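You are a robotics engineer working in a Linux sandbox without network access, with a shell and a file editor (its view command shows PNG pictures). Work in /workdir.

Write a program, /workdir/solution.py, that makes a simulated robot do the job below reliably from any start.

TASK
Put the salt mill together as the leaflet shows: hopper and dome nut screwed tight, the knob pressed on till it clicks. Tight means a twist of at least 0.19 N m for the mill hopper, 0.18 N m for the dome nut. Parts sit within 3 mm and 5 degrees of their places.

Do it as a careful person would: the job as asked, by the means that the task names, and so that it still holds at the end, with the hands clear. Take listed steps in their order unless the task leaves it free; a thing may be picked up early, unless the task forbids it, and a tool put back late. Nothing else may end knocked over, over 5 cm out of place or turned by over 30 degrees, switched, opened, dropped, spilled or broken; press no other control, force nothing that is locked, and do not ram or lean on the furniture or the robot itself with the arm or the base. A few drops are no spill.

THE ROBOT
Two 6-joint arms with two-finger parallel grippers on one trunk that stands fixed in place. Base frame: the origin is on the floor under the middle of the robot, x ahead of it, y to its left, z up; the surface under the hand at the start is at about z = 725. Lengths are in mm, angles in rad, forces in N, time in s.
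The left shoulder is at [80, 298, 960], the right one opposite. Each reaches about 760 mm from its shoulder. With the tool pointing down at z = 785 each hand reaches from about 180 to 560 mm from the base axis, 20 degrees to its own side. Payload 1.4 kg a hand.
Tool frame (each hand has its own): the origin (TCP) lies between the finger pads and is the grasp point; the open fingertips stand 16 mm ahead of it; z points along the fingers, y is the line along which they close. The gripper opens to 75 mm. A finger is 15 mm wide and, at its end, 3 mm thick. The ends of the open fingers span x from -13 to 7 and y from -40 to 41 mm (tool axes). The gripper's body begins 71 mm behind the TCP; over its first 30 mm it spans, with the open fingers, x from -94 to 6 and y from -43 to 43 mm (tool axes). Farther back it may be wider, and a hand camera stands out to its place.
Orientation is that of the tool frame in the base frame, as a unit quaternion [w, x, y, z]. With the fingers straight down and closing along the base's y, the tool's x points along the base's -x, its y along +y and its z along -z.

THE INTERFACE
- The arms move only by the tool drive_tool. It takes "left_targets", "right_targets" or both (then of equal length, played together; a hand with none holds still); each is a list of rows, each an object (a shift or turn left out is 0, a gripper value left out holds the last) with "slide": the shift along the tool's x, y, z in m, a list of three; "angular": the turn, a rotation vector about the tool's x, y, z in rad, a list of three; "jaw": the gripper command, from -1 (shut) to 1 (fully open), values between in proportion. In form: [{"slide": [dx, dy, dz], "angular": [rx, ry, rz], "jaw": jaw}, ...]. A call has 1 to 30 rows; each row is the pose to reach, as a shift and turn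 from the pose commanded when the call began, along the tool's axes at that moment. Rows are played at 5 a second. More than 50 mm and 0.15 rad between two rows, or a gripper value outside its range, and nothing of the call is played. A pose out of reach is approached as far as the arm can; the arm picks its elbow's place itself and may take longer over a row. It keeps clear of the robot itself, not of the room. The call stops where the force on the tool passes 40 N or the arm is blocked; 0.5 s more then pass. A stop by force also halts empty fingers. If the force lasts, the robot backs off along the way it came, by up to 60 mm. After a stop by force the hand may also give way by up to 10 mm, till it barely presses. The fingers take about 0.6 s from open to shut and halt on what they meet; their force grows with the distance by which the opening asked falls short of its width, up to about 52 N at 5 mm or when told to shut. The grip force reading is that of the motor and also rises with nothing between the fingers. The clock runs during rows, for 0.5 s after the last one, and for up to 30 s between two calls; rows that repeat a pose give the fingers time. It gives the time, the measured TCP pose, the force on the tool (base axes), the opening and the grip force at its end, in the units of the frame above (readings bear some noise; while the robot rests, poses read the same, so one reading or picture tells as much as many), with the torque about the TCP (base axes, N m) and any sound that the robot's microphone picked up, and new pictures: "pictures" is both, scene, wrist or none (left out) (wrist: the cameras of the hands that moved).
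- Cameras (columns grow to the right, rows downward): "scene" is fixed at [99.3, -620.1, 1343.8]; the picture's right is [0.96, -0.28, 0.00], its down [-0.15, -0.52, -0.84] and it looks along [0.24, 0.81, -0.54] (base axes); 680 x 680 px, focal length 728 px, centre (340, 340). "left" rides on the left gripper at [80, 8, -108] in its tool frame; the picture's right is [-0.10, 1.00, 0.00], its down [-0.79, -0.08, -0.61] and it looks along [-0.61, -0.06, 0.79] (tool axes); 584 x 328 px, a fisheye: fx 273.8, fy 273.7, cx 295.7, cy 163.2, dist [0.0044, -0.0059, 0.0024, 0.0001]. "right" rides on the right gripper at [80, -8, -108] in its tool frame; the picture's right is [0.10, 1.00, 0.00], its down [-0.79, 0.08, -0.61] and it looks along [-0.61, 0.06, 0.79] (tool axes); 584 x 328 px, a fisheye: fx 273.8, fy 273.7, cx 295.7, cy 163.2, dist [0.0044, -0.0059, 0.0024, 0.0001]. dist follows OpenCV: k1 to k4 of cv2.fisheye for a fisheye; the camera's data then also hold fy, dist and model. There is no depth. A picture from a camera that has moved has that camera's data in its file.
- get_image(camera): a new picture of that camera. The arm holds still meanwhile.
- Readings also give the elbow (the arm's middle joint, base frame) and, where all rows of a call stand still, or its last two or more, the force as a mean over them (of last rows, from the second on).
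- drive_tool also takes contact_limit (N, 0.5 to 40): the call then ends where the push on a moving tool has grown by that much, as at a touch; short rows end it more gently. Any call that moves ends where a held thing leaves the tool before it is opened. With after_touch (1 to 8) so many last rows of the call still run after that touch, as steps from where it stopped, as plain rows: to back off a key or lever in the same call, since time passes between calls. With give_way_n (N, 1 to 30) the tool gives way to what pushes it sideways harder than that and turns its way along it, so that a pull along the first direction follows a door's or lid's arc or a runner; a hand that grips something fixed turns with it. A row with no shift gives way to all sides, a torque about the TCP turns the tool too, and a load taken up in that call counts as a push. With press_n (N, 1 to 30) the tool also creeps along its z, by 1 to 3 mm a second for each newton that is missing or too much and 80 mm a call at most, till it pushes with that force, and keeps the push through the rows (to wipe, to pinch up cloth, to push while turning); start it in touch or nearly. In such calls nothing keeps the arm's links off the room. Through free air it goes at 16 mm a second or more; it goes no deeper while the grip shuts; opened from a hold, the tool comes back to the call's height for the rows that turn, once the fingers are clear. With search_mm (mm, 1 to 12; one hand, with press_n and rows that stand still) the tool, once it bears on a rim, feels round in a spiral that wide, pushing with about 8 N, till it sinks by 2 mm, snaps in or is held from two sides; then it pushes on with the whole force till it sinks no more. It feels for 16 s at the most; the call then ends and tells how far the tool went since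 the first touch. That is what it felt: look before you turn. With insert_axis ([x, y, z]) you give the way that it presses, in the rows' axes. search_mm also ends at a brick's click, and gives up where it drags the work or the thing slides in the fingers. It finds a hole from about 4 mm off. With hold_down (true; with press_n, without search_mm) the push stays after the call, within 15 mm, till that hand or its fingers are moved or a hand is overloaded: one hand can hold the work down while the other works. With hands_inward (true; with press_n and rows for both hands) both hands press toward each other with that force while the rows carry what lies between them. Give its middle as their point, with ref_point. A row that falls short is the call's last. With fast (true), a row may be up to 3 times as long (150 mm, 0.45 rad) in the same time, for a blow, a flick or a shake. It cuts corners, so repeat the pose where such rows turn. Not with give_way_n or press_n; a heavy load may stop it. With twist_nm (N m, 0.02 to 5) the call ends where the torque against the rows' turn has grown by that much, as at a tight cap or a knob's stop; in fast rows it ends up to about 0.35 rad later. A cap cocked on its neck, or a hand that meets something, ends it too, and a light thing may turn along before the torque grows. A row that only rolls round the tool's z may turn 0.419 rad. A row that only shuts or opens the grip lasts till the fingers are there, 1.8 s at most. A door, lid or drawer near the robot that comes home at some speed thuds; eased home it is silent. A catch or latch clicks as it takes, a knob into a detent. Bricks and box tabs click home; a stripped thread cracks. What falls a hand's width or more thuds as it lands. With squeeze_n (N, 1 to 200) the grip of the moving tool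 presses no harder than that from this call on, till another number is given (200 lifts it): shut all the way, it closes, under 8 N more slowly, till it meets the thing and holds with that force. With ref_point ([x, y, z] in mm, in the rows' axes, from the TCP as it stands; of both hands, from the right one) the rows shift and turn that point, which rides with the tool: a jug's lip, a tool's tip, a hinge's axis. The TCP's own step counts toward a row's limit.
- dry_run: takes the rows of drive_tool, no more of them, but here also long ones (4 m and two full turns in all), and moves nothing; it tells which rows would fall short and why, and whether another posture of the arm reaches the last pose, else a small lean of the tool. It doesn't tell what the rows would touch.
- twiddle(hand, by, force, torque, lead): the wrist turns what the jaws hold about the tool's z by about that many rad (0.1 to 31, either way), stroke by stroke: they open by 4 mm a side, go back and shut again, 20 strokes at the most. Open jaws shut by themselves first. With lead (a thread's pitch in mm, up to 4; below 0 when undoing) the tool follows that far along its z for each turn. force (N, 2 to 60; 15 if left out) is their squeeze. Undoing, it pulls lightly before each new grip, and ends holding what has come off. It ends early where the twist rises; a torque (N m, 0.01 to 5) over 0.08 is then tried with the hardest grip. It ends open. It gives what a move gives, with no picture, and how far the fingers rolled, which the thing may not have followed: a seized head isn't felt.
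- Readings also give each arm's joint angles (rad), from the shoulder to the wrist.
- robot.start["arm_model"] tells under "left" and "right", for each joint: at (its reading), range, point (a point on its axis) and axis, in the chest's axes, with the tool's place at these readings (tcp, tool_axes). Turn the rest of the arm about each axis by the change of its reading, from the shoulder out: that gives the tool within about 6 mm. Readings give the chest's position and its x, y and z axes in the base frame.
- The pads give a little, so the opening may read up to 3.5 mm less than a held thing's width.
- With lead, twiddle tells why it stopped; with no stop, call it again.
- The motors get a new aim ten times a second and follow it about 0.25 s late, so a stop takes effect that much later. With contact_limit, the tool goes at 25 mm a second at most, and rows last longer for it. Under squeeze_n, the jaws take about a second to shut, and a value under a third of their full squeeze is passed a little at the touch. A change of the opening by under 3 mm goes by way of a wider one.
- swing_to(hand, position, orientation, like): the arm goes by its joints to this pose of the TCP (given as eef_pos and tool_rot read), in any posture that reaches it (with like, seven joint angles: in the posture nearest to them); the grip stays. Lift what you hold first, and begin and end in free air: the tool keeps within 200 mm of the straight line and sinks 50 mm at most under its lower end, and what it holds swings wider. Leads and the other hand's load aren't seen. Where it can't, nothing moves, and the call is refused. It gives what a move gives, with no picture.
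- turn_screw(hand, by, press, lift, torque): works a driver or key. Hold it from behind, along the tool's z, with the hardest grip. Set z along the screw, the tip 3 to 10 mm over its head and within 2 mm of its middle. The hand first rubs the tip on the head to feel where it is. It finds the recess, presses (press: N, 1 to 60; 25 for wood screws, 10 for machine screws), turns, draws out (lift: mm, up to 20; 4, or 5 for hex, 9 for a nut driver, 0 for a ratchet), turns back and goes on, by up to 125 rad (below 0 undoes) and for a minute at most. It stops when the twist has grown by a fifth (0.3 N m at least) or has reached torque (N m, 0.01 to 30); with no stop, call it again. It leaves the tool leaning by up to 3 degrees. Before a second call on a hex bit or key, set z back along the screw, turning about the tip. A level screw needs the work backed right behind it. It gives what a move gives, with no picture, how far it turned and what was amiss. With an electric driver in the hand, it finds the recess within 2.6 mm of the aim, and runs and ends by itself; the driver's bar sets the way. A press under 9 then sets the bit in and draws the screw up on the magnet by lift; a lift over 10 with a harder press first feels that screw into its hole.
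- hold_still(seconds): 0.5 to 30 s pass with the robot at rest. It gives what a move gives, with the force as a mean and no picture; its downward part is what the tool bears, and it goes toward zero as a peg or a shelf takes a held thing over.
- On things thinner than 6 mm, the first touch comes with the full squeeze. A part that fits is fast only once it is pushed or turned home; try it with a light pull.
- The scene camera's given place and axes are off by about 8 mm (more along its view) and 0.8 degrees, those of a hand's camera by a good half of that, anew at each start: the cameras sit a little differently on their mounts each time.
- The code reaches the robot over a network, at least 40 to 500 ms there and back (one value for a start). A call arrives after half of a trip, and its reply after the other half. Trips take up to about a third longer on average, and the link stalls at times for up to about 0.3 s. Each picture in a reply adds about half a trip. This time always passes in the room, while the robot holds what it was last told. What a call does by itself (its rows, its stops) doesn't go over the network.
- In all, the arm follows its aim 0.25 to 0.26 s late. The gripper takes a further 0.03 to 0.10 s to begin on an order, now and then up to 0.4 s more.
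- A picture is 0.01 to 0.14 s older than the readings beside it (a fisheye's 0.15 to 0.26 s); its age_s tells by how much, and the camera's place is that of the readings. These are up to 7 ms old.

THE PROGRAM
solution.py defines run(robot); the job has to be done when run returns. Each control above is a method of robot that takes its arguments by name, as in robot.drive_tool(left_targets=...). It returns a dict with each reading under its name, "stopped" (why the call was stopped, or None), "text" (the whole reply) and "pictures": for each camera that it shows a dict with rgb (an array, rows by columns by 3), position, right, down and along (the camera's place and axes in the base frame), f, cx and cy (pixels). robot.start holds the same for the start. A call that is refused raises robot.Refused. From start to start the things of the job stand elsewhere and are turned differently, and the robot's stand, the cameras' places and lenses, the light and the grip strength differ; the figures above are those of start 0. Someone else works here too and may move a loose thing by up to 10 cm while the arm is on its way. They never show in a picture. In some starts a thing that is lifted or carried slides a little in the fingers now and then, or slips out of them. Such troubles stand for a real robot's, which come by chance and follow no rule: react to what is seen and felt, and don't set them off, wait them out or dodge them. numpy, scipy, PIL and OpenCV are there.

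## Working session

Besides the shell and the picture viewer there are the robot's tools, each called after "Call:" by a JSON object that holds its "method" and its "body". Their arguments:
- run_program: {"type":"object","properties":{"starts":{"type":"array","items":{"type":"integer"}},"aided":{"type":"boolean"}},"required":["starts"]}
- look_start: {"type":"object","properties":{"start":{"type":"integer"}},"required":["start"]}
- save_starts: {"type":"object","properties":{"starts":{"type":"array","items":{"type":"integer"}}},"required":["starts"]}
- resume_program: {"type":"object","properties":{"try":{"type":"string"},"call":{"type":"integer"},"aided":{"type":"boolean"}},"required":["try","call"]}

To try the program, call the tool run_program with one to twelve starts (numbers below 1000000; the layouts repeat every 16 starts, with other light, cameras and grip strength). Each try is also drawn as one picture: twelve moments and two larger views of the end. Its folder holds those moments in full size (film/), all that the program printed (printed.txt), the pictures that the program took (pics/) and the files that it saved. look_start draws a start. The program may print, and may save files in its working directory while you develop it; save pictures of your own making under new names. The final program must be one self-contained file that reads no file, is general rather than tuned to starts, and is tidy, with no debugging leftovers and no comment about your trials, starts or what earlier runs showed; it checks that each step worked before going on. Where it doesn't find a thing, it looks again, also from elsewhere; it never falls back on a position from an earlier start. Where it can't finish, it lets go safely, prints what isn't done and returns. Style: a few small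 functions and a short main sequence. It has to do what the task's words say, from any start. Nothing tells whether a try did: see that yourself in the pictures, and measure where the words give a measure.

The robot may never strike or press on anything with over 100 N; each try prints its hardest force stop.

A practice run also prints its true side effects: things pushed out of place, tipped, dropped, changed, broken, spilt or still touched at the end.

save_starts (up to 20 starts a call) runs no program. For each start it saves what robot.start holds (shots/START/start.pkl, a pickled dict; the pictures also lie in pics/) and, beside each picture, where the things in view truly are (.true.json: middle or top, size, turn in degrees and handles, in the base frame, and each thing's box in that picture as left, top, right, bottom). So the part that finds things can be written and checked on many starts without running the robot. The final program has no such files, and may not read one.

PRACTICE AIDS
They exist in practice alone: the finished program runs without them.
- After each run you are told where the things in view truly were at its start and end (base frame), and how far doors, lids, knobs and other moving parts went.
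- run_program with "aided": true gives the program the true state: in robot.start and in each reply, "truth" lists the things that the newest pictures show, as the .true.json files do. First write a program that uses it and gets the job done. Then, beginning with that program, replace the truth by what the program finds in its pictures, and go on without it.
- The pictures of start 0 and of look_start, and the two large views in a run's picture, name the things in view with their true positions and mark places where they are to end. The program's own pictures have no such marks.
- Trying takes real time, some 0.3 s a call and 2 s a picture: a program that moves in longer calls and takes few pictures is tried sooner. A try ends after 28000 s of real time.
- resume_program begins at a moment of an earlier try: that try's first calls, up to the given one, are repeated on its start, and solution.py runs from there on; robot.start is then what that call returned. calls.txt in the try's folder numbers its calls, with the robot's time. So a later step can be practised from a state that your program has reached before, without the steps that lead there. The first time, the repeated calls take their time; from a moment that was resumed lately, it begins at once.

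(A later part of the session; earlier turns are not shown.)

```bash
cd /workdir && cat src/a_geometry.py src/c_shapes.py && sed -n 262,336p src/h_steps.py
```

```text
from collections import namedtuple
from itertools import combinations, product

import cv2
import numpy as np
from scipy.sparse import coo_matrix
from scipy.sparse.csgraph import connected_components
from scipy.spatial import ConvexHull
from scipy.spatial.distance import cdist
from scipy.spatial.transform import Rotation

TABLE = 725.0
UP = np.array([0.0, 0.0, 1.0])
SIGN = {"left": -1, "right": 1}


# ---------------------------------------------------------------- geometry

def rot(vector):
    return Rotation.from_rotvec(vector).as_matrix()


def rotvec(matrix):
    return Rotation.from_matrix(matrix).as_rotvec()


def turn(axis, angle):
    """Rotation about the x, y or z axis (0, 1 or 2)."""
    matrix, (i, j) = np.eye(3), ((1, 2), (2, 0), (0, 1))[axis]
    matrix[i, i] = matrix[j, j] = np.cos(angle)
    matrix[j, i], matrix[i, j] = np.sin(angle), -np.sin(angle)
    return matrix


def frame(position=(0, 0, 0), rotation=np.eye(3)):
    pose = np.eye(4)
    pose[:3, :3], pose[:3, 3] = rotation, position
    return pose


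def upright(position, yaw=0.0):
    return frame(position, turn(2, yaw))


def tool(position, yaw=0.0, pitch=0.0, roll=0.0):
    """Tool pose: fingers down, leaning forward by pitch and heading along yaw (degrees)."""
    yaw, pitch, roll = np.radians([yaw, pitch, roll])
    return frame(position, turn(2, yaw) @ turn(1, np.pi - pitch) @ turn(0, roll))


def tool_angles(pose):
    return Rotation.from_matrix(pose[:3, :3] * [-1, 1, -1]).as_euler("ZYX", degrees=True) * [1, -1, -1]


def moved(pose, shift):
    return frame(shift) @ pose


def spun(pose, yaws):
    return [pose @ upright((0, 0, 0), yaw) for yaw in np.radians(yaws)]


def tipped(pose, pivot, rotation):
    return frame(pivot, rot(rotation)) @ frame(-pivot) @ pose


def apply(pose, points):
    return np.asarray(points, float) @ pose[:3, :3].T + pose[:3, 3]


def inverse(pose):
    return frame(-pose[:3, :3].T @ pose[:3, 3], pose[:3, :3].T)


def heading(pose):
    return np.arctan2(pose[1, 0], pose[0, 0])


def wrap(angle, period=2 * np.pi):
    return (angle + period / 2) % period - period / 2


def unit(vectors):
    return vectors / np.maximum(np.linalg.norm(vectors, axis=-1, keepdims=True), 1e-9)


def skew(vectors):
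    return np.cross(np.eye(3), vectors[..., None, :])


# ---------------------------------------------------------------- the arm's kinematics

LINKS = np.array([(0, 0, 0), (20, 0, 0), (0, 0, 264), (-60, 0, 245), (0, 0, 73.9), (0, 0, 0), (44, 0, 166.4)])
AXES = (2, 1, 1, 1, 0, 2)
LOWEST = np.array([-1.6, -1.45, 0.54, -1.47, 0.12, -1.98])
HIGHEST = np.array([1.9, 1.95, 2.9, 1.47, 3.02, 1.98])
MASSES = ((1.5, (0, 0, 130)), (1.0, (-55, 0, 125)), (0.5, (-50, 0, 55)), (0.4, (0, 0, 0)), (0.65, (5, 0, 75)))


def shoulder(side):
    return np.array([60.0, -300.0 * SIGN[side], 960.0])


def senses(side):
    return np.array([SIGN[side], 1, 1, 1, SIGN[side], SIGN[side]])


def chain(side, q):
    """Frames of the six links and of the tool."""
    angles = senses(side) * (q - [0, 0, 0, 0, np.pi / 2, 0])
    frames = [frame(shoulder(side))]
    for link, axis, angle in zip(LINKS, AXES, angles):
        frames.append(frames[-1] @ frame(link, turn(axis, angle)))
    return np.array(frames[1:] + [frames[-1] @ frame(LINKS[6])])


def jacobian(side, frames, point):
    axes = frames[range(6), :3, AXES] * senses(side)[:, None]
    return np.vstack([np.cross(axes, point - frames[:6, :3, 3]).T, axes.T])


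def gravity_torque(side, frames):
    torque = np.zeros(6)
    for link, (mass, centre) in enumerate(MASSES, 1):
        torque[:link + 1] -= 0.00981 * mass * jacobian(side, frames, apply(frames[link], centre))[2, :link + 1]
    return torque


def joints_for(side, pose, straightest=0.25):
    """Joint angles for a tool pose; one beyond the straightest elbow's reach is drawn back level."""
    wrist = apply(pose, -LINKS[6]) - shoulder(side)
    azimuth = np.arctan2(wrist[1], wrist[0])
    local = turn(2, -azimuth) @ pose[:3, :3]
    swing, lean = -np.arcsin(np.clip(local[1, 2], -1, 1)), np.arctan2(local[0, 2], local[2, 2]) % (2 * np.pi)
    roll = heading(turn(0, -swing) @ turn(1, -lean) @ local)
    out = np.hypot(*wrist[:2]) - LINKS[1, 0] - LINKS[4, 2] * np.sin(lean)
    high = wrist[2] - LINKS[4, 2] * np.cos(lean)
    upper, fore = np.linalg.norm(LINKS[2:4], axis=1)
    crook = np.arctan2(-LINKS[3, 0], LINKS[3, 2])
    out = min(out, np.sqrt(max(upper ** 2 + fore ** 2 + 2 * upper * fore * np.cos(straightest - crook) - high ** 2, 0)))
    bend = np.arccos(np.clip((out ** 2 + high ** 2 - upper ** 2 - fore ** 2) / (2 * upper * fore), -1, 1))
    lift = np.arctan2(out, high) - np.arctan2(fore * np.sin(bend), upper + fore * np.cos(bend))
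    elbow = bend + crook
    return senses(side) * [azimuth, lift, elbow, lean - lift - elbow, swing, roll] + [0, 0, 0, 0, np.pi / 2, 0]


def joints_read(side, reply):
    """The motors' angles, from the coarse reading of the joints and the finer one of the tool."""
    q = np.radians(np.round(np.degrees(np.delete(reply[f"{side}_joint angles"], 2)), 1))
    frames, weights = chain(side, q), np.array([0.005] * 3 + [0.85] * 3)
    rotation = Rotation.from_quat(np.roll(reply[f"{side}_tool_rot"], -1)).as_matrix()
    miss = np.r_[reply[f"{side}_eef_pos"] - frames[6, :3, 3], rotvec(rotation @ frames[6, :3, :3].T)] * weights
    slopes = jacobian(side, frames, frames[6, :3, 3]) * weights[:, None]
    return q + np.linalg.solve(slopes.T @ slopes + np.eye(6), slopes.T @ miss)


def allowed(side, q):
    """The nearest command that the joints allow."""
    if q[2] < LOWEST[2] - 0.04:
        q = joints_for(side, chain(side, q)[6], LOWEST[2] - 0.04)
    return np.clip(q, LOWEST - 0.04, HIGHEST + 0.04)


def slack(q):
    """How far the joints are from their limits (rad)."""
    return min(np.min(q - LOWEST), np.min(HIGHEST - q))


# ---------------------------------------------------------------- shapes

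def pairs(curve):
    return np.stack([curve[:-1], curve[1:]], 1)


class Lathe:
    """A solid of revolution; its profile runs from the foot outward and up, as (radius, height)."""

    def __init__(self, profile, pose=np.eye(4), sharp=0.6):
        self.profile, self.pose, self.sharp = np.array(profile, float), pose, sharp
        (_, low), (radius, high) = self.profile.min(0), self.profile.max(0)
        self.corners = apply(pose, list(product((-radius, radius), (-radius, radius), (low, high))))
        self.corner = np.array([0, low - 40])
        width, height = ((self.profile.max(0) + 40 - self.corner) * 4).astype(int)
        inside = np.zeros((height, width), np.uint8)
        cv2.fillPoly(inside, [np.round((self.profile - self.corner) * 4).astype(np.int32)], 1)
        self.field = (cv2.distanceTransform(1 - inside, cv2.DIST_L2, 5) - cv2.distanceTransform(inside, cv2.DIST_L2, 5)).T / 4

    def distance(self, points):
        local = apply(inverse(self.pose), points)
        cell = (np.stack([np.hypot(local[..., 0], local[..., 1]), local[..., 2]], -1) - self.corner) * 4 + 0.5
        near = np.clip(cell, 0, np.array(self.field.shape) - 1)
        return self.field[near[..., 0].astype(int), near[..., 1].astype(int)] + np.abs(cell - near).max(-1) / 4

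    def edges(self, eye, step):
        """Short lines, as pairs of points, that show as edges from the eye: sharp rims and the outline."""
        eye, lines = apply(inverse(self.pose), eye), [np.zeros((0, 2, 3))]
        spokes = lambda angle, at: np.stack(np.broadcast_arrays(at[0] * np.cos(angle), at[0] * np.sin(angle), at[1]), -1)
        grazing = lambda at, way: at[0] * way[1] + (eye[2] - at[1]) * way[0]
        bearing, away = np.arctan2(eye[1], eye[0]), np.hypot(*eye[:2]) + 1e-6
        ends = np.roll(self.profile, -1, 0)
        ways = unit(ends - self.profile)
        for start, end, way, before in zip(self.profile, ends, ways, np.roll(ways, 1, 0)):
            if start[0] > 0:
                angles = np.linspace(0, 2 * np.pi, int(6.3 * start[0] / step) + 6)
                facing = [away * np.cos(angles[1:] - angles[1] / 2) * w[1] > grazing(start, w) for w in (way, before)]
                lines.append(pairs(spokes(bearing + angles, start))[(facing[0] != facing[1]) | (way @ before < self.sharp)])
            if way[1] > 0.1:
                at = np.linspace(start, end, int(np.linalg.norm(end - start) / step) + 2).T
                side = grazing(at, way) / (away * way[1])
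                if np.abs(side).max() < 1:
                    lines += [pairs(spokes(bearing + sign * np.arccos(side), at)) for sign in (-1, 1)]
        return apply(self.pose, np.vstack(lines))


class Hull:
    """A convex solid given by its corners."""

    def __init__(self, corners):
        self.corners = np.array(corners, float)
        hull = ConvexHull(self.corners)
        self.planes = np.unique(hull.equations.round(6), axis=0)
        self.lines = {tuple(sorted(np.delete(corner, k))) for face, corner in enumerate(hull.simplices) for k in range(3)
                      if hull.equations[face, :3] @ hull.equations[hull.neighbors[face, k], :3] < 0.9}

    def distance(self, points):
        return (points @ self.planes[:, :3].T + self.planes[:, 3]).max(-1)

    def edges(self, eye, step):
        ends = [self.corners[list(line)] for line in self.lines]
        return np.vstack([pairs(np.linspace(a, b, int(np.linalg.norm(b - a) / step) + 2)) for a, b in ends])


def box(xs, ys, zs):
    return Hull(list(product(xs, ys, zs)))


def ring(inner, outer, low, high, pose=np.eye(4)):
    return Lathe([(inner, low), (outer, low), (outer, high), (inner, high)], pose)


def bevelled(radius, low, high, bevel):
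    return [(radius - bevel, low), (radius, low + bevel), (radius, high - bevel), (radius - bevel, high)]


def dome(radius, low, high):
    return [(radius * np.cos(a), low + (high - low) * np.sin(a)) for a in np.linspace(0, np.pi / 2, 7)[:-1]] + [(0, high)]


class Shape:
    """Several solids. tint is the log of red and of blue over green, compared with the table's."""

    def __init__(self, *solids, tint=None):
        self.solids, self.tint = solids, tint
        corners = np.vstack([solid.corners for solid in solids])
        self.low, self.high = corners.min(0), corners.max(0)
        self.middle, self.half = (self.low + self.high) / 2, (self.high - self.low) / 2
        scattered = np.random.default_rng(0).uniform(self.low, self.high, (3000, 3))
        self.inside = scattered[self.distance(scattered, 1) < -0.5][:120]

    def distance(self, points, reach):
        nearest = (np.abs(points - self.middle) - self.half).max(-1)
        near = nearest < reach
        if near.any():
            nearest[near] = np.min([solid.distance(points[near]) for solid in self.solids], 0)
        return nearest


def distance_to(things, points, reach=1):
    """Distance of points from the nearest of things (pairs of shape and pose); it is exact within reach."""
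    nearest = np.full(np.shape(points)[:-1], 999.0)
    for shape, pose in things:
        nearest = np.minimum(nearest, shape.distance(apply(inverse(pose), points), reach))
    return nearest


# Each part has its origin in the middle of its foot; the base's bay and the drawer's front face -x.
SHAPES = {
    "base": Shape(box((-57.2, 57.2), (-57.2, 57.2), (0, 11.3)), box((-44.6, 44.6), (29.4, 44.6), (11.3, 51)),
                  box((-44.6, 44.6), (-44.6, -29.4), (11.3, 51)), box((35, 44.6), (-29.4, 29.4), (11.3, 51)),
                  box((-44.6, 44.6), (-44.6, 44.6), (51, 65.5)), box((-49.6, 49.6), (-49.6, 49.6), (65.5, 71.3)),
                  Lathe([(18.2, 71.3), (24, 71.3), (24, 80.4), (22.7, 81.7), (19.5, 81.7), (18.2, 80.4)], sharp=0.8)),
    "hopper": Shape(Lathe([(25.1, 0), *bevelled(28.8, 0, 54.7, 1.2), (25.1, 54.7)]), tint=(0.39, -0.35)),
    "drawer": Shape(box((-39, 39), (23, 28), (0, 36)), box((-39, 39), (-28, -23), (0, 36)), box((34, 39), (-23, 23), (0, 36)),
                    box((-39, 34), (-23, 23), (0, 4)), box((-45, -39), (-35, 35), (0, 42)),
                    Lathe([(0, 0), (2.5, 0), (2.5, 9), (8, 10), (8, 16), (5, 19), (0, 19)], frame((-45, 0, 21), turn(1, -np.pi / 2)))),
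    "lid": Shape(Lathe([(6.8, 0), (24.3, 0), (24.3, 5), *bevelled(28.8, 5, 9, 0.6), (13, 9), (13, 22.9), (12.4, 23.5), (6.8, 23.5)]),
                 tint=(-0.26, 0.35)),
    "burr ring": Shape(ring(12.4, 17.7, 0, 19.5), tint=(-0.18, 0.24)),
    "collar": Shape(Lathe([(5, 0), *bevelled(16.7, 0, 9, 0.8), (5, 9)]), tint=(0.66, 0.32)),
    "crank": Shape(ring(4.4, 12.2, 0, 10), box((11, 77.5), (-6, 6), (0, 5)), ring(0, 3.2, 5, 20, frame((70, 0, 0))), tint=(-0.21, 0.39)),
    "spindle rest": Shape(box((-30, 30), (-30, 30), (0, 15.5)), tint=(-0.08, 0.05)),
    "spindle": Shape(Lathe([(0, 0), (2.5, 0), (2.5, 10), (11.5, 10), (6, 26), (6, 87.5), (4.4, 87.5),
                            (4.4, 108.5), (2.9, 108.8), (2.9, 120.6), (0, 120.6)])),
    "dome nut": Shape(Lathe([(0, 0), (12.3, 0), (13.1, 0.8)] + dome(13.1, 10, 20)), tint=(0.02, -0.45)),
    "knob": Shape(Lathe([(0, 0), (10.6, 0), (13, 9), (14.5, 17)] + dome(14.8, 22, 34)), tint=(-0.07, 0.0)),
}
FINGER = [(x, y, z) for z, xs, ys in ((16, (-3, 7), (0, 2)), (-55, (-70, 7), (0, 26))) for x in xs for y in ys]
FINGERS = {sign: Shape(Hull(np.array(FINGER) * [1, sign, 1])) for sign in (-1, 1)}
PALM = Shape(box((-94, 7), (-70, 70), (-110, -52)), box((-75, -13), (-31, 31), (-195, -110)))


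def hand_shapes(pose, opening):
    return [(PALM, pose)] + [(FINGERS[sign], pose @ frame((0, sign * opening / 2, 0))) for sign in (-1, 1)]


# ---------------------------------------------------------------- fitting shapes to pictures

SIGHT_LINE = np.r_[1.2, 2.2, np.arange(3.5, 40, 2.5), np.arange(42, 150, 5)][:, None, None]


def edges_of(shape, pose, eye, step):
    return apply(pose, np.vstack([solid.edges(apply(inverse(pose), eye), step) for solid in shape.solids])).transpose(1, 0, 2)


def outline(things, view, others):
    """Points on the visible edges of things, with their pixels and the edges' normals there."""
    eye = view.pose[:3, 3]
    starts, ends = np.hstack([edges_of(shape, pose, eye, max(np.linalg.norm(eye - pose[:3, 3]) / 90, shape.half.min() / 7))
                              for shape, pose in things])
    points = (starts + ends) / 2
    pixels, along = view.pixels(points), view.pixels(ends) - view.pixels(starts)
    seen = view.shows(pixels) & (np.linalg.norm(along, axis=1) > 0.8)
    line = points[seen] + SIGHT_LINE * unit(eye - points[seen])
    seen[seen] = ((distance_to(things + others, line) > -0.6).all(0)
                  & (distance_to(hand_shapes(view.hand, view.opening), line[2:]) > 0.7).all(0))
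    return points[seen], pixels[seen], unit(along[seen]) @ [[0, 1], [-1, 0]]


def edge_strength(view, pixels, normals, reach):
    """How strongly the picture shows an edge at half-pixel steps along the normals, from 0 to 1."""
    offsets = np.arange(-2 * reach - 1, 2 * reach + 2)[:, None] / 2
    lines = [pixels[:, None] + offsets * normals[:, None] + side * normals[:, None, ::-1] * [1, -1] for side in (-1.2, 0, 1.2)]
    colours = sum(cv2.remap(view.tones, line.astype(np.float32), None, cv2.INTER_CUBIC) for line in lines) / 3
    change = np.linalg.norm(colours[:, 2:] - colours[:, :-2], axis=2)
    return change / (change + 0.5)


def fit(things, views, spread, others, pivot, axes=np.eye(3)):
    """Fits things as one body to the edges in views. spread is the uncertainty: 3 shifts along axes, 3 turns about pivot.

    The things may look a little wider than they are, and the later views may see them higher than the first.
    Returns the body's motion, and the share of the expected edges that were found, less what chance would give.
    """
    spread = np.r_[np.maximum(spread, 1e-5), 1.2, 0.25 / max(12, *(shape.half[:2].min() for shape, _ in things))]
    motion, change, step, chance = np.eye(4), np.zeros(8), np.zeros(8), np.random.default_rng(0)
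    for reach, scales in ((16, (1, 1, 0.5, 0.25, 0.1)), (8, (0.2, 0.1)), (4, ())):
        slopes, strengths = [], []
        for view in views:
            lift = UP * (view is not views[0])
            points, pixels, normals = outline([(shape, moved(motion @ pose, change[6] * lift)) for shape, pose in things], view, others)
            if len(points):
                across, spokes = np.einsum("ni,nij->nj", normals, view.slopes(points)), points - pivot - axes @ change[:3]
                slopes.append(np.c_[across @ axes, np.cross(spokes, across) @ axes, across @ lift, (spokes * across)[:, :2].sum(1)])
                strengths.append(edge_strength(view, pixels, normals, reach))
        if sum(map(len, slopes)) < 12:
            return np.eye(4), 0.0
        slopes, strengths = np.vstack(slopes), np.vstack(strengths)
        for scale in scales:
            tries = step + np.r_[np.zeros((1, 8)), chance.normal(size=(1200, 8))] * spread * scale
            cells = np.clip(np.round(2 * (tries @ slopes.T + reach)), 0, 4 * reach).astype(int)
            scores = strengths[np.arange(len(slopes)), cells].mean(1) - 0.004 * (((change + tries) / spread) ** 2).sum(1)
            step = tries[scores.argmax()]
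        step, share = snap(slopes, strengths, step, change, spread)
        change[:7], step[:7] = change[:7] + step[:7], 0
        motion = frame(pivot + axes @ change[:3], rot(axes @ change[3:6])) @ frame(-pivot)
    return motion, share


def snap(slopes, strengths, step, change, spread):
    """Refines a step of the pose so that each point falls on the nearest edge."""
    before, middle, after = strengths[:, :-2], strengths[:, 1:-1], strengths[:, 2:]
    peaks = np.where((middle > before) & (middle >= after), middle, 0)
    places = np.arange(middle.shape[1]) - middle.shape[1] // 2 + (after - before) / np.maximum(4 * middle - 2 * before - 2 * after, 1e-6)
    rows = np.arange(len(slopes))
    for width in (1.4, 1.0, 0.8, 0.7, 0.7):
        misses = places / 2 - (slopes @ step)[:, None]
        pulls = peaks ** 2 * np.exp(-0.5 * (misses / width) ** 2)
        miss, weight = misses[rows, pulls.argmax(1)], pulls.max(1) * 4
        step = step + np.linalg.solve(slopes.T @ (slopes * weight[:, None]) + np.diag(spread ** -2),
                                      slopes.T @ (weight * miss) - (change + step) / spread ** 2)
    clear = peaks > 0.3
    return step, (clear & (np.abs(misses) < 0.8)).any(1).mean() - 1.6 * (clear & (np.abs(misses) > 0.8)).mean()
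        hand = lambda height, yaw=sweep[0]: upright(self.place(name, height), heading(goal) + np.radians(yaw)) @ inverse(arm.grip)
        self.travel(arm, hand(over))
        hands = [tipped(hand(height, yaw), self.place(name, height), lean * arm.pose[:3, 1])
                 for height, yaw, lean in product((over, ledges[0], seat), sweep, leans)]
        eyes = [arm] + self.watch(arm, hands, self.place(name, ledges[0] - 10))
        self.note("offer", [name], [tool_angles(eye.pose) for eye in eyes], SIGN[arm.side])
        self.sight_in(arm, eyes)
        return arm, hand, eyes

    def ledge_under(self, arm):
        """The highest ledge that the held part has not passed, if there is one."""
        ledges, seat = FITS[arm.held]
        return next((ledge for ledge in ledges if self.height_of(arm.part) > ledge - min(4.3, 0.7 * (ledge - seat))), None)

    def pass_ledges(self, arm, hand, eyes, sweep=(0,)):
        """Lines the held part up over each ledge and dips it past; where it catches, it tries again a little aside or turned."""
        tried = []
        while ledge := self.ledge_under(arm):
            count, k = tried.count(ledge), np.argmin([np.linalg.norm((hand(ledge, yaw) - arm.pose)[:3, :3]) for yaw in sweep])
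            if count == len(SEARCH):
                raise Trouble(f"the {arm.held} catches on its way down")
            if self.height_of(arm.part) > ledge + 12:
                arm.go(hand(ledge + 9, sweep[k]), 6)
            elif count:
                arm.dip(-HOVER - 1)
            if count % 3 == 0 or ledge != tried[-1]:
                arm.settle(moved(hand(ledge, sweep[k]), SEARCH[count]), arm.grip[:3, 3], 1.5, 2.5, HOVER + 1, 4)
                self.sight_in(arm, eyes)
            arm.settle(moved(hand(ledge, sweep[k]), SEARCH[count]), arm.grip[:3, 3], gap=HOVER)
            self.note("over", [arm.held], ledge, SEARCH[count], ((arm.pose - hand(ledge)) @ arm.grip)[:3, 3])
            arm.dip(min(self.height_of(arm.part) - ledge + 7, 15))
            self.note("dipped", [arm.held, "spindle"], ((arm.pose - hand(ledge)) @ arm.grip)[:3, 3])
            if self.ledge_under(arm) == ledge == FITS[arm.held].ledges[-1] and len(sweep) > 1:
                arm.follow([hand(*stage) for stage in np.linspace((ledge - 4, sweep[k]), (ledge - 8, sweep[k - 1]), 13)[1:]])
                self.note("again", [arm.held, "spindle"], ((arm.pose - hand(ledge)) @ arm.grip)[:3, 3])
            elif self.ledge_under(arm) == ledge:
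                arm.dip(6)
                self.note("again", [arm.held, "spindle"], ((arm.pose - hand(ledge)) @ arm.grip)[:3, 3])
            tried.append(ledge)

    def lower(self, arm, seat):
        """Lowers the held part straight down to its seat."""
        hand, short = arm.pose, lambda: self.height_of(arm.part) - seat
        depth = short()
        for _ in range(4):
            before = short()
            arm.go(moved(hand, (max(before - 14, -3) - depth) * UP), 3)
            self.note("lowered", [arm.held], short(), (arm.pose - hand)[:2, 3])
            if short() < 1 or short() > before - 1:
                break

    def leave(self, arm, eyes):
        """Lets go of a part on the mill and makes sure that it sits there."""
        name = self.let_go(arm, 25)
        self.poses[name] = upright(self.place(name, FITS[name].seat), heading(self.poses[name]))
        views = [self.look(eye) for eye in eyes]
        self.locate_mill(views)
        if not self.measure([name], views, 1, 3, 0.05):
            del self.poses[name]
            raise Trouble(f"the {name} has not stayed on the mill")
        self.note("height", [name], self.height_of(self.poses[name]))
        if self.height_of(self.poses[name]) > FITS[name].seat + 3.5:
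            raise Trouble(f"the {name} does not sit")
        self.built[name] = upright(FITS[name].seat * UP, heading(self.on_base(self.poses[name])))

    def seated(self, arm, eyes):
        """Tells by sight if the held part is down."""
        ledges, seat = FITS[arm.held]
        self.sight_in(arm, eyes)
        if np.linalg.norm((arm.part[:3, 3] - self.place(arm.held, seat))[:2]) > 8:
            raise Trouble(f"the {arm.held} has gone down beside its place")
        return self.height_of(arm.part) < min(seat + 6, (seat + ledges[-1]) / 2)

    def stack(self, name, yaws=ANY, sweep=(0,)):
        """Puts a part on the mill's axis, with one of the headings yaws; one that must be turned to fit is swept to and fro."""
```

```bash
cd /workdir && ls runs/032_start116 && wc -l runs/032_start116/calls.txt && head -5 runs/032_start116/calls.txt | cut -c1-300 && grep -n "squeeze" runs/032_start116/calls.txt | cut -c1-200 | head -60; cat raw.py | head -60; cat mk.sh
```

```text
calls.txt
film
film.png
pics
printed.txt
solution.py
596 runs/032_start116/calls.txt
1 0.9 s swing_to
2 1.9 s swing_to
3 6.2 s drive_tool
4 10.0 s drive_tool
5 10.3 s get_image
from core import *
def pics(run):
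    out=[]
    for f in sorted([f for f in glob.glob(f'/workdir/runs/{run}/pics/*.json') if 'true' not in f and '/000_' not in f],key=lambda f:int(f.split('/')[-1].split('_')[0])):
        p=json.load(open(f)); p=p.get('camera',p) if isinstance(p.get('camera'),dict) else p; out.append((f,f[:-5].split('_')[-1],p))
    return out
def view(x,op=75,stand=np.eye(4)):
    f,s,p=x; off=(2.8,0.7,3.1) if s=='left' and 'start115' in f else (0,0,0)
    q=joints_for(s,frame(p['position'],Rotation.from_matrix(np.array([p['right'],p['down'],p['along']]).T).as_matrix())@inverse(moved(camera_mount(s),off)))
    return View(s,{**p,'rgb':np.ascontiguousarray(cv2.imread(f[:-4]+'png')[...,::-1])},q,op,stand)
if __name__=='__main__':
  for run in sys.argv[1:]:
    P=pics(run); views=[view(x) for x in P[:22]]
    b=fake_bench(); b.find_base(views); b.origin=b.poses['base'][:2,3]; b.room.append((SURROUNDINGS,frame((*b.origin,TABLE)))); b.find_loose(views); b.level(views)
    print(run,len(P),len(b.sight.points),len(b.sight.owner),[len(v.spots) for v in views])
    for s in SIGN: e=b.sight.errors[s]; print(s,np.degrees(e[:6]),e[6:12]*1000,e[12:15],np.degrees(e[15:]),np.sqrt(np.diag(b.sight.spread[s]))[12:15])
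    print({n:p[:3,3].round().tolist() for n,p in b.poses.items()}); print(b.arms['left'].stand)
    print(np.array([v.play for v in views]).std(0)*1000)
#!/bin/bash
# usage: mk.sh dev/X.py minutes
cd /workdir; cat src/*.py dev/rec.py "$1" > solution.py; echo "UNTIL=$(( $(date +%s) + 60*${2:-60} ))" >> solution.py; python3 -m py_compile solution.py
```

```bash
cd /workdir && cat src/b_camera.py
```

```text
# ---------------------------------------------------------------- hand cameras and calibration by sight

# An arm's errors: joint offsets (rad), sag (rad per N m), camera shift (mm) and camera turn (rad).
USUAL_ERRORS = np.r_[np.zeros(7), 0.0008, 0.001, 0.008, 0.01, np.zeros(7)]
ERROR_SPREAD = np.r_[0.03, 0.01, 0.01, 0.04, 0.04, 0.06, 1e-6, 0.0005, 0.001, 0.004, 0.005, 1e-6, 6, 4, 6, [0.006] * 3]
PLAY = np.array([0.0025, 0.002, 0.002, 0.0025, 0.003, 0.003])
SIFT = cv2.SIFT_create(contrastThreshold=0.012, enable_precise_upscale=True)


def camera_mount(side):
    along = unit(np.array([-0.6083, 0.0608 * SIGN[side], 0.7914]))
    right = unit(np.cross(along, -UP)) * -1
    return frame((79.6, -7.96 * SIGN[side], -107.6), np.array([right, np.cross(along, right), along]).T)


def true_joints(side, q, errors):
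    return q + errors[:6] + errors[6:12] * gravity_torque(side, chain(side, q))


def finger_corners(opening, sign):
    tip = [(x, sign * (opening / 2 + y), 16) for x in (-6, 6) for y in (0, 3)]
    root = [(x, sign * (opening / 2 + y), -62) for x in (-90, 6) for y in (0, 24)]
    return np.array(tip + root, float)


class View:
    """A picture of a hand camera, with the pose from which it was taken."""

    def __init__(self, side, picture, q, opening, stand):
        self.side, self.rgb, self.q, self.opening, self.stand = side, picture["rgb"], q, opening, stand
        self.focal = np.array([picture["f"], picture["fy"]])
        self.centre = np.array([picture["cx"], picture["cy"]])
        self.bend = np.r_[np.array(picture["dist"])[::-1], 1.0]
        self.load = gravity_torque(side, chain(side, self.q))
        self.play = np.zeros(6)
        self.place(USUAL_ERRORS)
        self.tones = cv2.GaussianBlur(np.sqrt(self.rgb.astype(np.float32) + 10), (0, 0), 0.6)
        self.free = self.free_of_hand()
        keys, words = SIFT.detectAndCompute(cv2.cvtColor(self.rgb, cv2.COLOR_RGB2GRAY), self.free)
        self.spots = np.array([key.pt for key in keys]).reshape(-1, 2)
        self.words = np.sqrt(words / words.sum(1, keepdims=True)) if keys else np.zeros((0, 128), np.float32)

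    def place(self, errors):
        """Sets the pose of hand and camera; returns its derivative by the arm's errors."""
        frames = self.stand @ chain(self.side, self.q + errors[:6] + errors[6:12] * self.load + self.play)
        self.hand, mount = frames[6], camera_mount(self.side)
        self.pose = self.hand @ frame(mount[:3, 3] + errors[12:15], rot(errors[15:]) @ mount[:3, :3])
        joints = jacobian(self.side, frames, self.pose[:3, 3])
        return np.hstack([joints, joints * self.load, np.kron(np.eye(2), self.hand[:3, :3])])

    def pixels(self, points):
        local = (points - self.pose[:3, 3]) @ self.pose[:3, :3]
        off = np.maximum(np.hypot(local[..., 0], local[..., 1]), 1e-9)
        angle = np.arctan2(off, local[..., 2])
        return local[..., :2] * (angle * np.polyval(self.bend, angle ** 2) / off)[..., None] * self.focal + self.centre

    def slopes(self, points):
        """Derivative of the pixels by the points."""
        return np.stack([self.pixels(points + 0.01 * step) - self.pixels(points) for step in np.eye(3)], -1) * 100

    def rays(self, pixels):
        flat = (pixels - self.centre) / self.focal
        angle = bent = np.linalg.norm(flat, axis=-1, keepdims=True)
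        for _ in range(3):
            angle = bent / np.polyval(self.bend, angle ** 2)
        return np.concatenate([unit(flat) * np.sin(angle), np.cos(angle)], -1) @ self.pose[:3, :3].T

    def shows(self, pixels):
        size = np.array(self.rgb.shape[1::-1])
        return (np.abs(pixels - size / 2) < size / 2 - 8).all(-1) & (np.linalg.norm(pixels - self.centre, axis=-1) < 275)

    def colour(self, points):
        """Median log of red and of blue over green at the points that are in view."""
        pixels = self.pixels(points)
        tones = self.tones[tuple(pixels[self.shows(pixels)].astype(int).T[::-1])]
        return np.median(2 * np.log(tones[:, ::2] / tones[:, 1:2]), 0) if len(tones) else np.zeros(2)

    def sees(self, points):
        """Which points are in the picture and clear of the hand."""
        pixels = self.pixels(points)
        seen = self.shows(pixels)
        seen[seen] = self.free[tuple(pixels[seen].astype(int).T[::-1])]
        return seen

    def cover(self, points, margin=0):
        """Mask of the convex hull of points."""
        mask = np.zeros(self.rgb.shape[:2], np.uint8)
        cv2.fillConvexPoly(mask, cv2.convexHull(np.round(self.pixels(points)).astype(np.int32)), 1)
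        return cv2.dilate(mask, np.ones((2 * margin + 1,) * 2, np.uint8))

    def free_of_hand(self, margin=12):
        rows, columns = np.indices(self.rgb.shape[:2])
        free = (np.hypot(columns - self.centre[0], rows - self.centre[1]) < 285).astype(np.uint8)
        body = [(x, y, -60) for x in (-90, 6) for y in np.linspace(-50, 50, 5)] + [(10, y, -100) for y in (-50, 50)]
        for corners in (finger_corners(self.opening, 1), finger_corners(self.opening, -1), body):
            free &= 1 - self.cover(apply(self.hand, corners), margin)
        return free


def alike(words, others, allowed=None):
    """Index pairs of features that clearly match each other."""
    distance = np.sqrt(np.maximum(2 - 2 * words @ others.T, 0))
    if min(distance.shape) < 2:
        return np.zeros(0, int), np.zeros(0, int)
    if allowed is not None:
        distance[~allowed] = 0.7
    best, (first, second) = distance.argmin(1), np.partition(distance, 1, 1)[:, :2].T
    good = np.nonzero((first < 0.75 * second) & (distance.argmin(0)[best] == np.arange(len(best))))[0]
    return good, best[good]


def tracks_in(views):
    """Features seen in three views or more, as rows of (track, view, feature)."""
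    starts = np.cumsum([0] + [len(view.spots) for view in views])
    links = []
    for i, j in combinations(range(len(views)), 2):
        a, b = alike(views[i].words, views[j].words)
        if len(a) >= 16:
            rays = [view.rays(view.spots[k]) @ view.pose[:3, :3] for view, k in ((views[i], a), (views[j], b))]
            _, fits = cv2.findEssentialMat(*[r[:, :2] / r[:, 2:] for r in rays], np.eye(3), cv2.RANSAC, 0.99, 0.004)
            if fits is not None and fits.sum() >= 14:
                links.append(np.c_[starts[i] + a, starts[j] + b][fits.ravel() > 0])
    links = np.vstack(links)
    _, track = connected_components(coo_matrix((np.ones(len(links)), links.T), (starts[-1],) * 2), directed=False)
    owner = np.searchsorted(starts, np.arange(starts[-1]), "right") - 1
    size = np.bincount(track)
    good = (size >= 3) & (np.bincount(np.unique(np.c_[track, owner], axis=0)[:, 0]) == size)
    keep = np.nonzero(good[track])[0]
    return np.unique(track[keep], return_inverse=True)[1], owner[keep], keep - starts[owner[keep]]


def sightings(view, points, spots, scale):
    """Robustly weighted pixel errors, with their derivatives by the points and by the camera's pose."""
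    miss = view.pixels(points) - spots
    weight = 2.5 / (1 + (miss ** 2).sum(1) / scale ** 2) ** (0.5 if scale > 1 else 1)
    by_point = view.slopes(points) * weight[:, None, None]
    by_pose = np.concatenate([-by_point, by_point @ skew(points - view.pose[:3, 3])], 2)
    return miss * weight[:, None], by_point, by_pose


class Sight:
    """Landmarks of the room, and the errors of both arms as their cameras reveal them."""

    def __init__(self, views):
        self.errors = {side: USUAL_ERRORS for side in SIGN}
        track, owner, feature = tracks_in(views)
        seen = [(track[owner == k], view.spots[feature[owner == k]]) for k, view in enumerate(views)]
        lines, ends = np.zeros((track.max() + 1, 3, 3)) + 1e-3 * np.eye(3), np.zeros((track.max() + 1, 3, 1))
        for view, (index, spots) in zip(views, seen):
            rays = view.rays(spots)
            across = np.eye(3) - rays[:, :, None] * rays[:, None, :]
            lines[index] += across
            ends[index] += across @ view.pose[:3, 3:]
        self.points = np.linalg.solve(lines, ends + 1e-3 * np.array([[500], [0], [TABLE]]))[..., 0]
        for step in range(22):
            spread = self.adjust(views, seen, max(0.8, 25 * 0.78 ** step))
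        self.spread = {side: spread[18 * k:18 * k + 18, 18 * k:18 * k + 18] for k, side in enumerate(SIGN)}
        self.remember(views, seen, [view.words[feature[owner == k]] for k, view in enumerate(views)])

    def adjust(self, views, seen, scale):
        """One step of bundle adjustment."""
        count, size = len(views), 36 + 6 * len(views)
        poses, pull = np.zeros((6 * count, 6 * count)), np.zeros(6 * count)
        points, drag = np.zeros((len(self.points), 3, 3)) + 1e-5 * np.eye(3), np.zeros((len(self.points), 3))
        mixed, by_error = np.zeros((len(self.points), 3, 6 * count)), np.zeros((6 * count, size))
        for k, (view, (index, spots)) in enumerate(zip(views, seen)):
            own, arm = slice(6 * k, 6 * k + 6), 18 * list(SIGN).index(view.side)
            by_error[own, arm:arm + 18] = view.place(self.errors[view.side])
            by_error[own, 36 + 6 * k:42 + 6 * k] = by_error[own, arm:arm + 6]
            miss, by_point, by_pose = sightings(view, self.points[index], spots, scale)
            poses[own, own] = np.einsum("nij,nik->jk", by_pose, by_pose)
            pull[own] = np.einsum("nij,ni->j", by_pose, miss)
            points[index] += by_point.transpose(0, 2, 1) @ by_point
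            drag[index] += np.einsum("nij,ni->nj", by_point, miss)
            mixed[index, :, own] = by_point.transpose(0, 2, 1) @ by_pose
        solved = np.linalg.solve(points, np.concatenate([mixed, drag[..., None]], 2))
        reduced = np.c_[poses, pull] - mixed.reshape(-1, 6 * count).T @ solved.reshape(-1, 6 * count + 1)
        prior = np.r_[ERROR_SPREAD, ERROR_SPREAD, np.tile(PLAY, count)] ** -2
        state = np.concatenate(list(self.errors.values()) + [view.play for view in views])
        spread = np.linalg.inv(by_error.T @ reduced[:, :-1] @ by_error + np.diag(prior))
        step = -spread @ (by_error.T @ reduced[:, -1] + prior * (state - np.r_[USUAL_ERRORS, USUAL_ERRORS, np.zeros(6 * count)]))
        self.points -= solved @ np.r_[by_error @ step, 1]
        self.errors = dict(zip(SIGN, (state + step)[:36].reshape(2, 18)))
        for view, play in zip(views, (state + step)[36:].reshape(-1, 6)):
            view.play = play
            view.place(self.errors[view.side])
        return spread

    def remember(self, views, seen, words):
        """Keeps the landmarks that are well placed, each with its looks from all views."""
        kept, firmness = [], np.zeros((len(self.points), 3, 3))
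        for view, (index, spots), word in zip(views, seen, words):
            good = np.linalg.norm(view.pixels(self.points[index]) - spots, axis=1) < 1.0
            slopes = view.slopes(self.points[index[good]])
            firmness[index[good]] += slopes.transpose(0, 2, 1) @ slopes
            kept.append((index[good], word[good]))
        index, word = map(np.concatenate, zip(*kept))
        firm = (np.linalg.eigvalsh(firmness)[:, 0] > 0.01) & (np.bincount(index, minlength=len(firmness)) >= 3)
        self.owner, self.words = index[firm[index]], word[firm[index]]

    def locate(self, view):
        """Finds a new view's true pose from the landmarks, and learns the arm's errors further."""
        errors, prior = self.errors[view.side], np.diag(np.r_[np.zeros(18), PLAY ** -2])
        prior[:18, :18] = np.linalg.inv(self.spread[view.side])
        view.place(errors)
        points = self.points[self.owner]
        distance = np.sqrt(np.maximum(2 - 2 * view.words @ self.words.T, 0))
        distance[cdist(view.spots, view.pixels(points)) > 14] = 1
        good = np.nonzero(distance.min(1) < 0.5)[0]
        points, spots, change = points[distance[good].argmin(1)], view.spots[good], np.zeros(24)
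        for scale in (8, 5, 3, 2, 1.2, 0.9, 0.9, 0.9):
            by_error = view.place(errors + change[:18])
            miss, _, by_pose = sightings(view, points, spots, scale)
            slopes = 0.5 * by_pose.reshape(-1, 6) @ np.c_[by_error, by_error[:, :6]]
            spread = np.linalg.inv(slopes.T @ slopes + prior)
            change -= spread @ (slopes.T @ miss.ravel() * 0.5 + prior @ change)
            view.play = change[18:]
        self.errors[view.side] = errors + change[:18]
        self.spread[view.side] = spread[:18, :18]
        view.place(self.errors[view.side])
        view.support = int((np.linalg.norm(view.pixels(points) - spots, axis=1) < 1.2).sum())
        return view
```

```bash
cd /workdir && ls runs/032_start116/pics | grep png | tr '\n' ' '; grep -n get_image runs/032_start116/calls.txt | awk '{printf "%s:%s ", NR, $1}' ; echo; cat core.py | head -60; cat dev/rec.py | head -80; ls dev
```

```text
000_left.png 000_right.png 000_scene.png 006_left.png 009_left.png 011_left.png 014_left.png 016_left.png 020_right.png 023_right.png 025_right.png 028_right.png 030_right.png 034_left.png 037_left.png 039_left.png 042_left.png 044_left.png 047_left.png 051_right.png 053_right.png 056_right.png 058_right.png 061_right.png 063_right.png 067_left.png 068_right.png 075_left.png 084_left.png 088_right.png 089_left.png 093_right.png 101_right.png 105_left.png 106_right.png 111_left.png 115_left.png 131_right.png 138_right.png 143_left.png 144_right.png 151_left.png 159_left.png 161_left.png 162_right.png 170_left.png 178_left.png 180_left.png 181_right.png 185_left.png 193_left.png 195_left.png 196_right.png 214_left.png 216_left.png 218_left.png 220_left.png 222_left.png 225_left.png 228_right.png 230_right.png 232_right.png 235_right.png 237_right.png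 239_right.png 243_left.png 251_left.png 263_left.png 265_left.png 266_right.png 270_left.png 275_left.png 276_right.png 280_left.png 281_right.png 287_left.png 288_right.png 292_left.png 293_right.png 297_left.png 298_right.png 302_left.png 306_left.png 307_right.png 313_left.png 314_right.png 327_left.png 328_right.png 332_left.png 333_right.png 338_left.png 339_right.png 343_left.png 347_left.png 348_right.png 354_left.png 355_right.png 360_left.png 361_right.png 366_left.png 367_right.png 370_left.png 403_left.png 405_left.png 406_right.png 411_left.png 419_left.png 422_left.png 424_left.png 426_left.png 428_left.png 430_left.png 433_right.png 435_right.png 437_right.png 439_right.png 442_right.png 444_right.png 447_left.png 451_left.png 456_left.png 457_right.png 463_left.png 464_right.png 472_left.png 473_right.png 481_left.png 482_right.png 488_left.png 489_right.png 494_left.png 495_right.png 499_left.png 500_right.png 504_right.png 505_left.png 523_left.png 525_left.png 527_left.png 530_left.png 532_left.png 534_left.png 537_right.png 539_right.png 541_right.png 543_right.png 545_right.png 547_right.png 551_right.png 566_left.png 568_left.png 570_left.png 572_left.png 574_left.png 576_left.png 580_right.png 582_right.png 584_right.png 586_right.png 588_right.png 590_right.png 595_left.png 597_left.png 599_left.png 601_left.png 603_left.png 606_left.png 609_right.png 611_right.png 613_right.png 615_right.png 617_right.png 619_right.png 624_left.png 626_left.png 628_left.png 631_left.png 633_left.png 635_left.png 638_right.png 640_right.png 642_right.png 644_right.png 646_right.png 648_right.png 1:5:5 2:7:7 3:9:9 4:11:11 5:13:13 6:16:16 7:18:18 8:20:20 9:22:22 10:24:24 11:27:27 12:29:29 13:31:31 14:33:33 15:35:35 16:37:37 17:40:40 18:42:42 19:44:44 20:46:46 21:48:48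 22:50:50 23:53:53 24:54:54 25:60:60 26:67:67 27:70:70 28:71:71 29:75:75 30:82:82 31:85:85 32:86:86 33:90:90 34:94:94 35:107:107 36:113:113 37:117:117 38:118:118 39:125:125 40:132:132 41:134:134 42:135:135 43:142:142 44:149:149 45:151:151 46:152:152 47:156:156 48:163:163 49:165:165 50:166:166 51:182:182 52:184:184 53:186:186 54:188:188 55:190:190 56:192:192 57:195:195 58:197:197 59:199:199 60:201:201 61:203:203 62:205:205 63:208:208 64:216:216 65:227:227 66:229:229 67:230:230 68:234:234 69:238:238 70:239:239 71:243:243 72:244:244 73:250:250 74:251:251 75:255:255 76:256:256 77:259:259 78:260:260 79:264:264 80:268:268 81:269:269 82:275:275 83:276:276 84:288:288 85:289:289 86:293:293 87:294:294 88:298:298 89:299:299 90:303:303 91:307:307 92:308:308 93:313:313 94:314:314 95:319:319 96:320:320 97:325:325 98:326:326 99:329:329 100:359:359 101:361:361 102:362:362 103:367:367 104:375:375 105:377:377 106:379:379 107:381:381 108:383:383 109:385:385 110:388:388 111:390:390 112:392:392 113:394:394 114:396:396 115:398:398 116:401:401 117:405:405 118:410:410 119:411:411 120:416:416 121:417:417 122:425:425 123:426:426 124:434:434 125:435:435 126:441:441 127:442:442 128:447:447 129:448:448 130:452:452 131:453:453 132:456:456 133:457:457 134:475:475 135:477:477 136:479:479 137:481:481 138:483:483 139:485:485 140:488:488 141:490:490 142:492:492 143:494:494 144:496:496 145:498:498 146:501:501 147:516:516 148:518:518 149:520:520 150:522:522 151:524:524 152:526:526 153:529:529 154:531:531 155:533:533 156:535:535 157:537:537 158:539:539 159:544:544 160:546:546 161:548:548 162:550:550 163:552:552 164:554:554 165:557:557 166:559:559 167:561:561 168:563:563 169:565:565 170:567:567 171:572:572 172:574:574 173:576:576 174:578:578 175:580:580 176:582:582 177:585:585 178:587:587 179:589:589 180:591:591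 181:593:593 182:595:595 
from util import *
import time,sys,glob
exec(''.join(open(f).read() for f in sorted(glob.glob('/workdir/src/[a-y]_*.py'))))
np.set_printoptions(precision=2,suppress=True,linewidth=200)
def tilt(pose): return np.arccos(np.clip(pose[2, 2], -1, 1))
def draw(v,pts_list,z,box=None,col=(0,255,0),gamma=1.0):
    u0,v0,u1,v1=box or (0,0,584,328)
    im=cv2.warpAffine(v.rgb,np.array([[z,0,-z*u0],[0,z,-z*v0]],float),(int(z*(u1-u0)),int(z*(v1-v0))),flags=cv2.INTER_CUBIC)
    if gamma!=1: im=(255*(im/255)**gamma).astype(np.uint8)
    for P in pts_list:
        for p in (v.pixels(np.asarray(P,float))-[u0,v0])*z: cv2.circle(im,tuple(int(round(x*16)) for x in p),10,col,-1,cv2.LINE_AA,4)
    return im
def side_view(v,c,w,z0,z1,s=5,gamma=0.8):
    "rectify onto the vertical plane through c that faces the camera; grid in mm"
    d=unit(np.r_[c[:2]-v.pose[:2,3],0]); r=np.cross(d,UP)
    a,b=np.meshgrid(np.arange(-w*s,w*s)/s,z1-np.arange((z1-z0)*s)/s)
    P=np.r_[c[:2],0]+a[...,None]*r+b[...,None]*UP; uv=v.pixels(P).astype(np.float32)
    return (255*(cv2.remap(v.rgb,uv[...,0],uv[...,1],cv2.INTER_CUBIC)/255)**gamma).astype(np.uint8)
def top_view(v,c,w,s=5,yaw=0,gamma=0.8):
    a,b=np.meshgrid(np.arange(-w*s,w*s)/s,np.arange(-w*s,w*s)/s)
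    P=apply(upright(c,yaw),np.stack([-b,-a,0*a],-1)); uv=v.pixels(P).astype(np.float32)
    return (255*(cv2.remap(v.rgb,uv[...,0],uv[...,1],cv2.INTER_CUBIC)/255)**gamma).astype(np.uint8)
def plane_view(v,o,ea,eb,a0,a1,b0,b1,s,gamma=0.8,tick=10,lines=False):
    a,b=np.meshgrid(a0+np.arange(int((a1-a0)*s))/s,b1-np.arange(int((b1-b0)*s))/s)
    uv=v.pixels(np.asarray(o,float)+a[...,None]*np.asarray(ea)+b[...,None]*np.asarray(eb)).astype(np.float32)
    im=(255*(cv2.remap(v.rgb,uv[...,0],uv[...,1],cv2.INTER_CUBIC)/255)**gamma).astype(np.uint8)
    A=range(int(np.ceil(a0/tick))*tick,int(a1)+1,tick); B=range(int(np.ceil(b0/tick))*tick,int(b1)+1,tick)
    for x in A:
        for y in B: cv2.circle(im,(int(round((x-a0)*s)),int(round((b1-y)*s))),1,(0,255,0),-1)
        if x%(2*tick)==0: cv2.putText(im,str(x),(int((x-a0)*s)-8,12),0,0.38,(0,0,255))
    for y in B:
        if y%(2*tick)==0: cv2.putText(im,str(y),(2,int((b1-y)*s)+4),0,0.38,(0,0,255))
    return im
NAMES={'base':'salt mill base','drawer':'mill drawer','burr ring':'burr ring','spindle':'mill spindle','spindle rest':'spindle rest','hopper':'mill hopper','lid':'hopper lid','collar':'thrust collar','crank':'mill crank','dome nut':'dome nut','knob':'crank knob'}
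def true_poses(T):
    out={}
    for n,k in NAMES.items():
        if k not in T: continue
        t=T[k]; yaw=np.radians(t['yaw']+(90 if n in('base','drawer') else 0))
        out[n]=upright([*t['centre'][:2],t['foot_top_z'][0]],yaw)@frame({'drawer':(12.5,0,0),'crank':(-32.5,0,0)}.get(n,(0,0,0)))
    return out
def crop(v,shape,pose,others=(),n=200,gamma=0.8):
    P,px,_=outline([(shape,pose)],v,list(others))
    if not len(P): return np.zeros((n,n,3),np.uint8)
    c=(px.max(0)+px.min(0))/2; r=(px.max(0)-px.min(0)).max()/2*1.2+4
    return cv2.resize(draw(v,[P],n/2/r,(c[0]-r,c[1]-r,c[0]+r,c[1]+r),gamma=gamma),(n,n))
def log(run): return pickle.load(open(f'/workdir/runs/{run}/log.pkl','rb'))
def all_truth(D,upto=None):
    T={}
    for r in [D['start']]+[c[2] for c in D['calls'][:upto]]:
        for t in r.get('truth') or []: T[t['name']]=t
    return T
def views_of(D,tags):
    return [View(n['side'],D['calls'][n['call']-1][2]['pictures'][n['side']],n['opening'],n.get('lag',-np.sign(n['aim']-n['q'])*BACKLASH),np.eye(4)) for n in D['notes'] if n['tag'] in tags]
def entries(run):
    out=[]
    for name in sorted(glob.glob(f'/workdir/runs/{run}/log*.pkl')):
        f=open(name,'rb')
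        while True:
            try: out.append(pickle.load(f))


import pickle, time, os, sys, traceback, glob, json
np.set_printoptions(precision=1, suppress=True, linewidth=200)
NAMES={'base':'salt mill base','drawer':'mill drawer','burr ring':'burr ring','spindle':'mill spindle','spindle rest':'spindle rest','hopper':'mill hopper','lid':'hopper lid','collar':'thrust collar','crank':'mill crank','dome nut':'dome nut','knob':'crank knob'}
KNOWN={'stopped','text','time_s','chest position','chest axes','truth','pictures','taken'}|{s+'_'+k for s in SIGN for k in ('eef_pos','tool_rot','force','torque','grip_width','grasp_force','joint angles','elbow','mean force')}
class Rec:
    def __init__(s, robot):
        s.robot=robot; s.start=robot.start; s.Refused=robot.Refused; s.n=0; s.t=0; s.truth={}; s.part=0; s.log=open('log00.pkl','wb'); s.last=robot.start; s.t0=time.time(); s.state={}
        s.see(robot.start)
    def see(s,r):
        s.t=r.get("time_s",s.t); s.last=r; s.texts=(s.__dict__.get("texts",[])+[r.get("text","")])[-5:]
        for t in r.get('truth') or []: s.truth[t['name']]=t
    def __getattr__(s,name):
        f=getattr(s.robot,name)
        def call(**kw):
            if time.time()>UNTIL: raise SystemError('out of practice time')
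            r=f(**kw); s.see(r); s.n+=1
            s.put(dict(kind='call',n=s.n,name=name,kw=kw,reply={k:v for k,v in r.items() if k!='pictures'}))
            if r.get('stopped'): say('   STOPPED',r['stopped'])
            for k in r:
                if k not in KNOWN and 'joints allow' not in k and not k.startswith('stop'): say('   EXTRA',k,str(r[k])[:200])
            return r
        return call
    def put(s,x):
        pickle.dump(x,s.log); s.log.flush()
        if s.log.tell()>3e7: s.part+=1; s.log=open('log%02d.pkl'%s.part,'wb')
def tilt(pose): return np.arccos(np.clip(pose[2, 2], -1, 1))
def key_of(r): return [round(r['time_s'],1)]+[round(x,1) for side in SIGN for x in r[side+'_eef_pos']]
def slim(v): return {k:x for k,x in v.__dict__.items() if k not in ('tones','words','spots','free')}
def say(*a):
    with open('trace.txt','a') as f: print('[%d %.0fs]'%(REC.n,REC.t),*a,file=f)
    if a[0].startswith('END'): print('[%d %.0fs]'%(REC.n,REC.t),*a)
def tr(name):
    t=REC.truth.get(NAMES[name]); return 'true(%s y%s t%s z%s)'%(t['centre'][:2],t['yaw'],t['tilt'],t['foot_top_z'][0]) if t else ''
def note(self,tag,names,*rest):
    if tag in('measure','grip','drawer'):
        views,motion,q=rest
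        arm=self.arms[views[0].side]
        poses={n:(views[0].hand@arm.grip if tag=='grip' else self.poses[n]) for n in names}
        p=poses[names[0]]; new=p if tag=='drawer' else motion@p
        REC.put(dict(kind='fit',n=REC.n,tag=tag,names=names,views=[slim(v) for v in views],poses=poses,motion=motion if tag!='drawer' else np.eye(4),q=q,all=dict(self.poses),truth=dict(REC.truth)))
        say('  ',tag,names[0],len(names),'q%.2f'%q,'d',apply(motion,p[:3,3])-p[:3,3],'r',np.degrees(rotvec(motion[:3,:3])),'at',new[:3,3],'%.0f'%np.degrees(heading(new)),'sup',[v.support for v in views],tr(names[0]))
    elif tag=='check': say('   check',names[0],np.round(rest[0],2).tolist())
    else: say('  ',tag,names,*[np.round(x,3 if np.abs(x).max()<0.7 else 1).tolist() for x in rest],*[tr(n) for n in names])
Bench.note=note
def checkpoint(b,label,step=None):
    REC.hold_still(seconds=0.5)
    d={k:v for k,v in b.__dict__.items() if k not in('arms','sight','room')}
    d=dict(bench=d,sight=b.sight.__dict__,arms={s:{k:(tuple(v) if k=='hold' and v else v) for k,v in a.__dict__.items() if k not in('robot','other')} for s,a in b.arms.items()},n=REC.n,truth=REC.truth,step=step)
    try: pickle.dump(d,open('ck_%d.pkl'%REC.n,'wb')); json.dump(key_of(REC.last),open('ck_%d.key'%REC.n,'w'))
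    except Exception as e: say('NO CHECKPOINT',repr(e))
    say('CHECKPOINT',label,'call',REC.n,'real %.0f cpu %.0f'%(time.time()-REC.t0,time.process_time()))
def restore(robot):
    if robot.start['time_s']<1: return Assembly(robot),0
    key=np.array(key_of(robot.start))
    dist,f=min((np.abs(np.array(json.load(open(f)))-key).max(),f) for f in glob.glob('/workdir/runs/*/ck_*.key'))
    d=pickle.load(open(f[:-3]+'pkl','rb')); REC.n=d['n']; REC.truth=d['truth']; say('restored',f,dist)
    b=Assembly.__new__(Assembly); b.__dict__.update(d['bench']); b.sight=Sight.__new__(Sight); b.sight.__dict__.update(d['sight']); b.arms={}; b.mishaps=0; b.chance=np.random.default_rng(0)
    b.room=[(TRUNK,np.eye(4)),(SURROUNDINGS,frame((*b.origin,TABLE)))]
    for s,x in d['arms'].items():
        a=b.arms[s]=Arm.__new__(Arm); a.sag=np.zeros(6); a.friction=FRICTION; a.heard=''; a.middle=0.8; a.aim_known=True; a.__dict__.update(x); a.robot=robot; a.hold=a.hold and Grip(*a.hold)
    b.arms['left'].other,b.arms['right'].other=b.arms['right'],b.arms['left']
    return b,d['step']
def run(robot):
    global REC
    REC=Rec(robot)
    try: main(REC)
    except Exception: say('   ',traceback.format_exc()); print(traceback.format_exc()[-300:])
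    say('END real %.0f cpu %.0f'%(time.time()-REC.t0,time.process_time()))
full.py
rec.py
x1.py
x2.py
x3.py
x4.py
x5.py
x6.py
x7.py
x8.py
x9.py
y1.py
```

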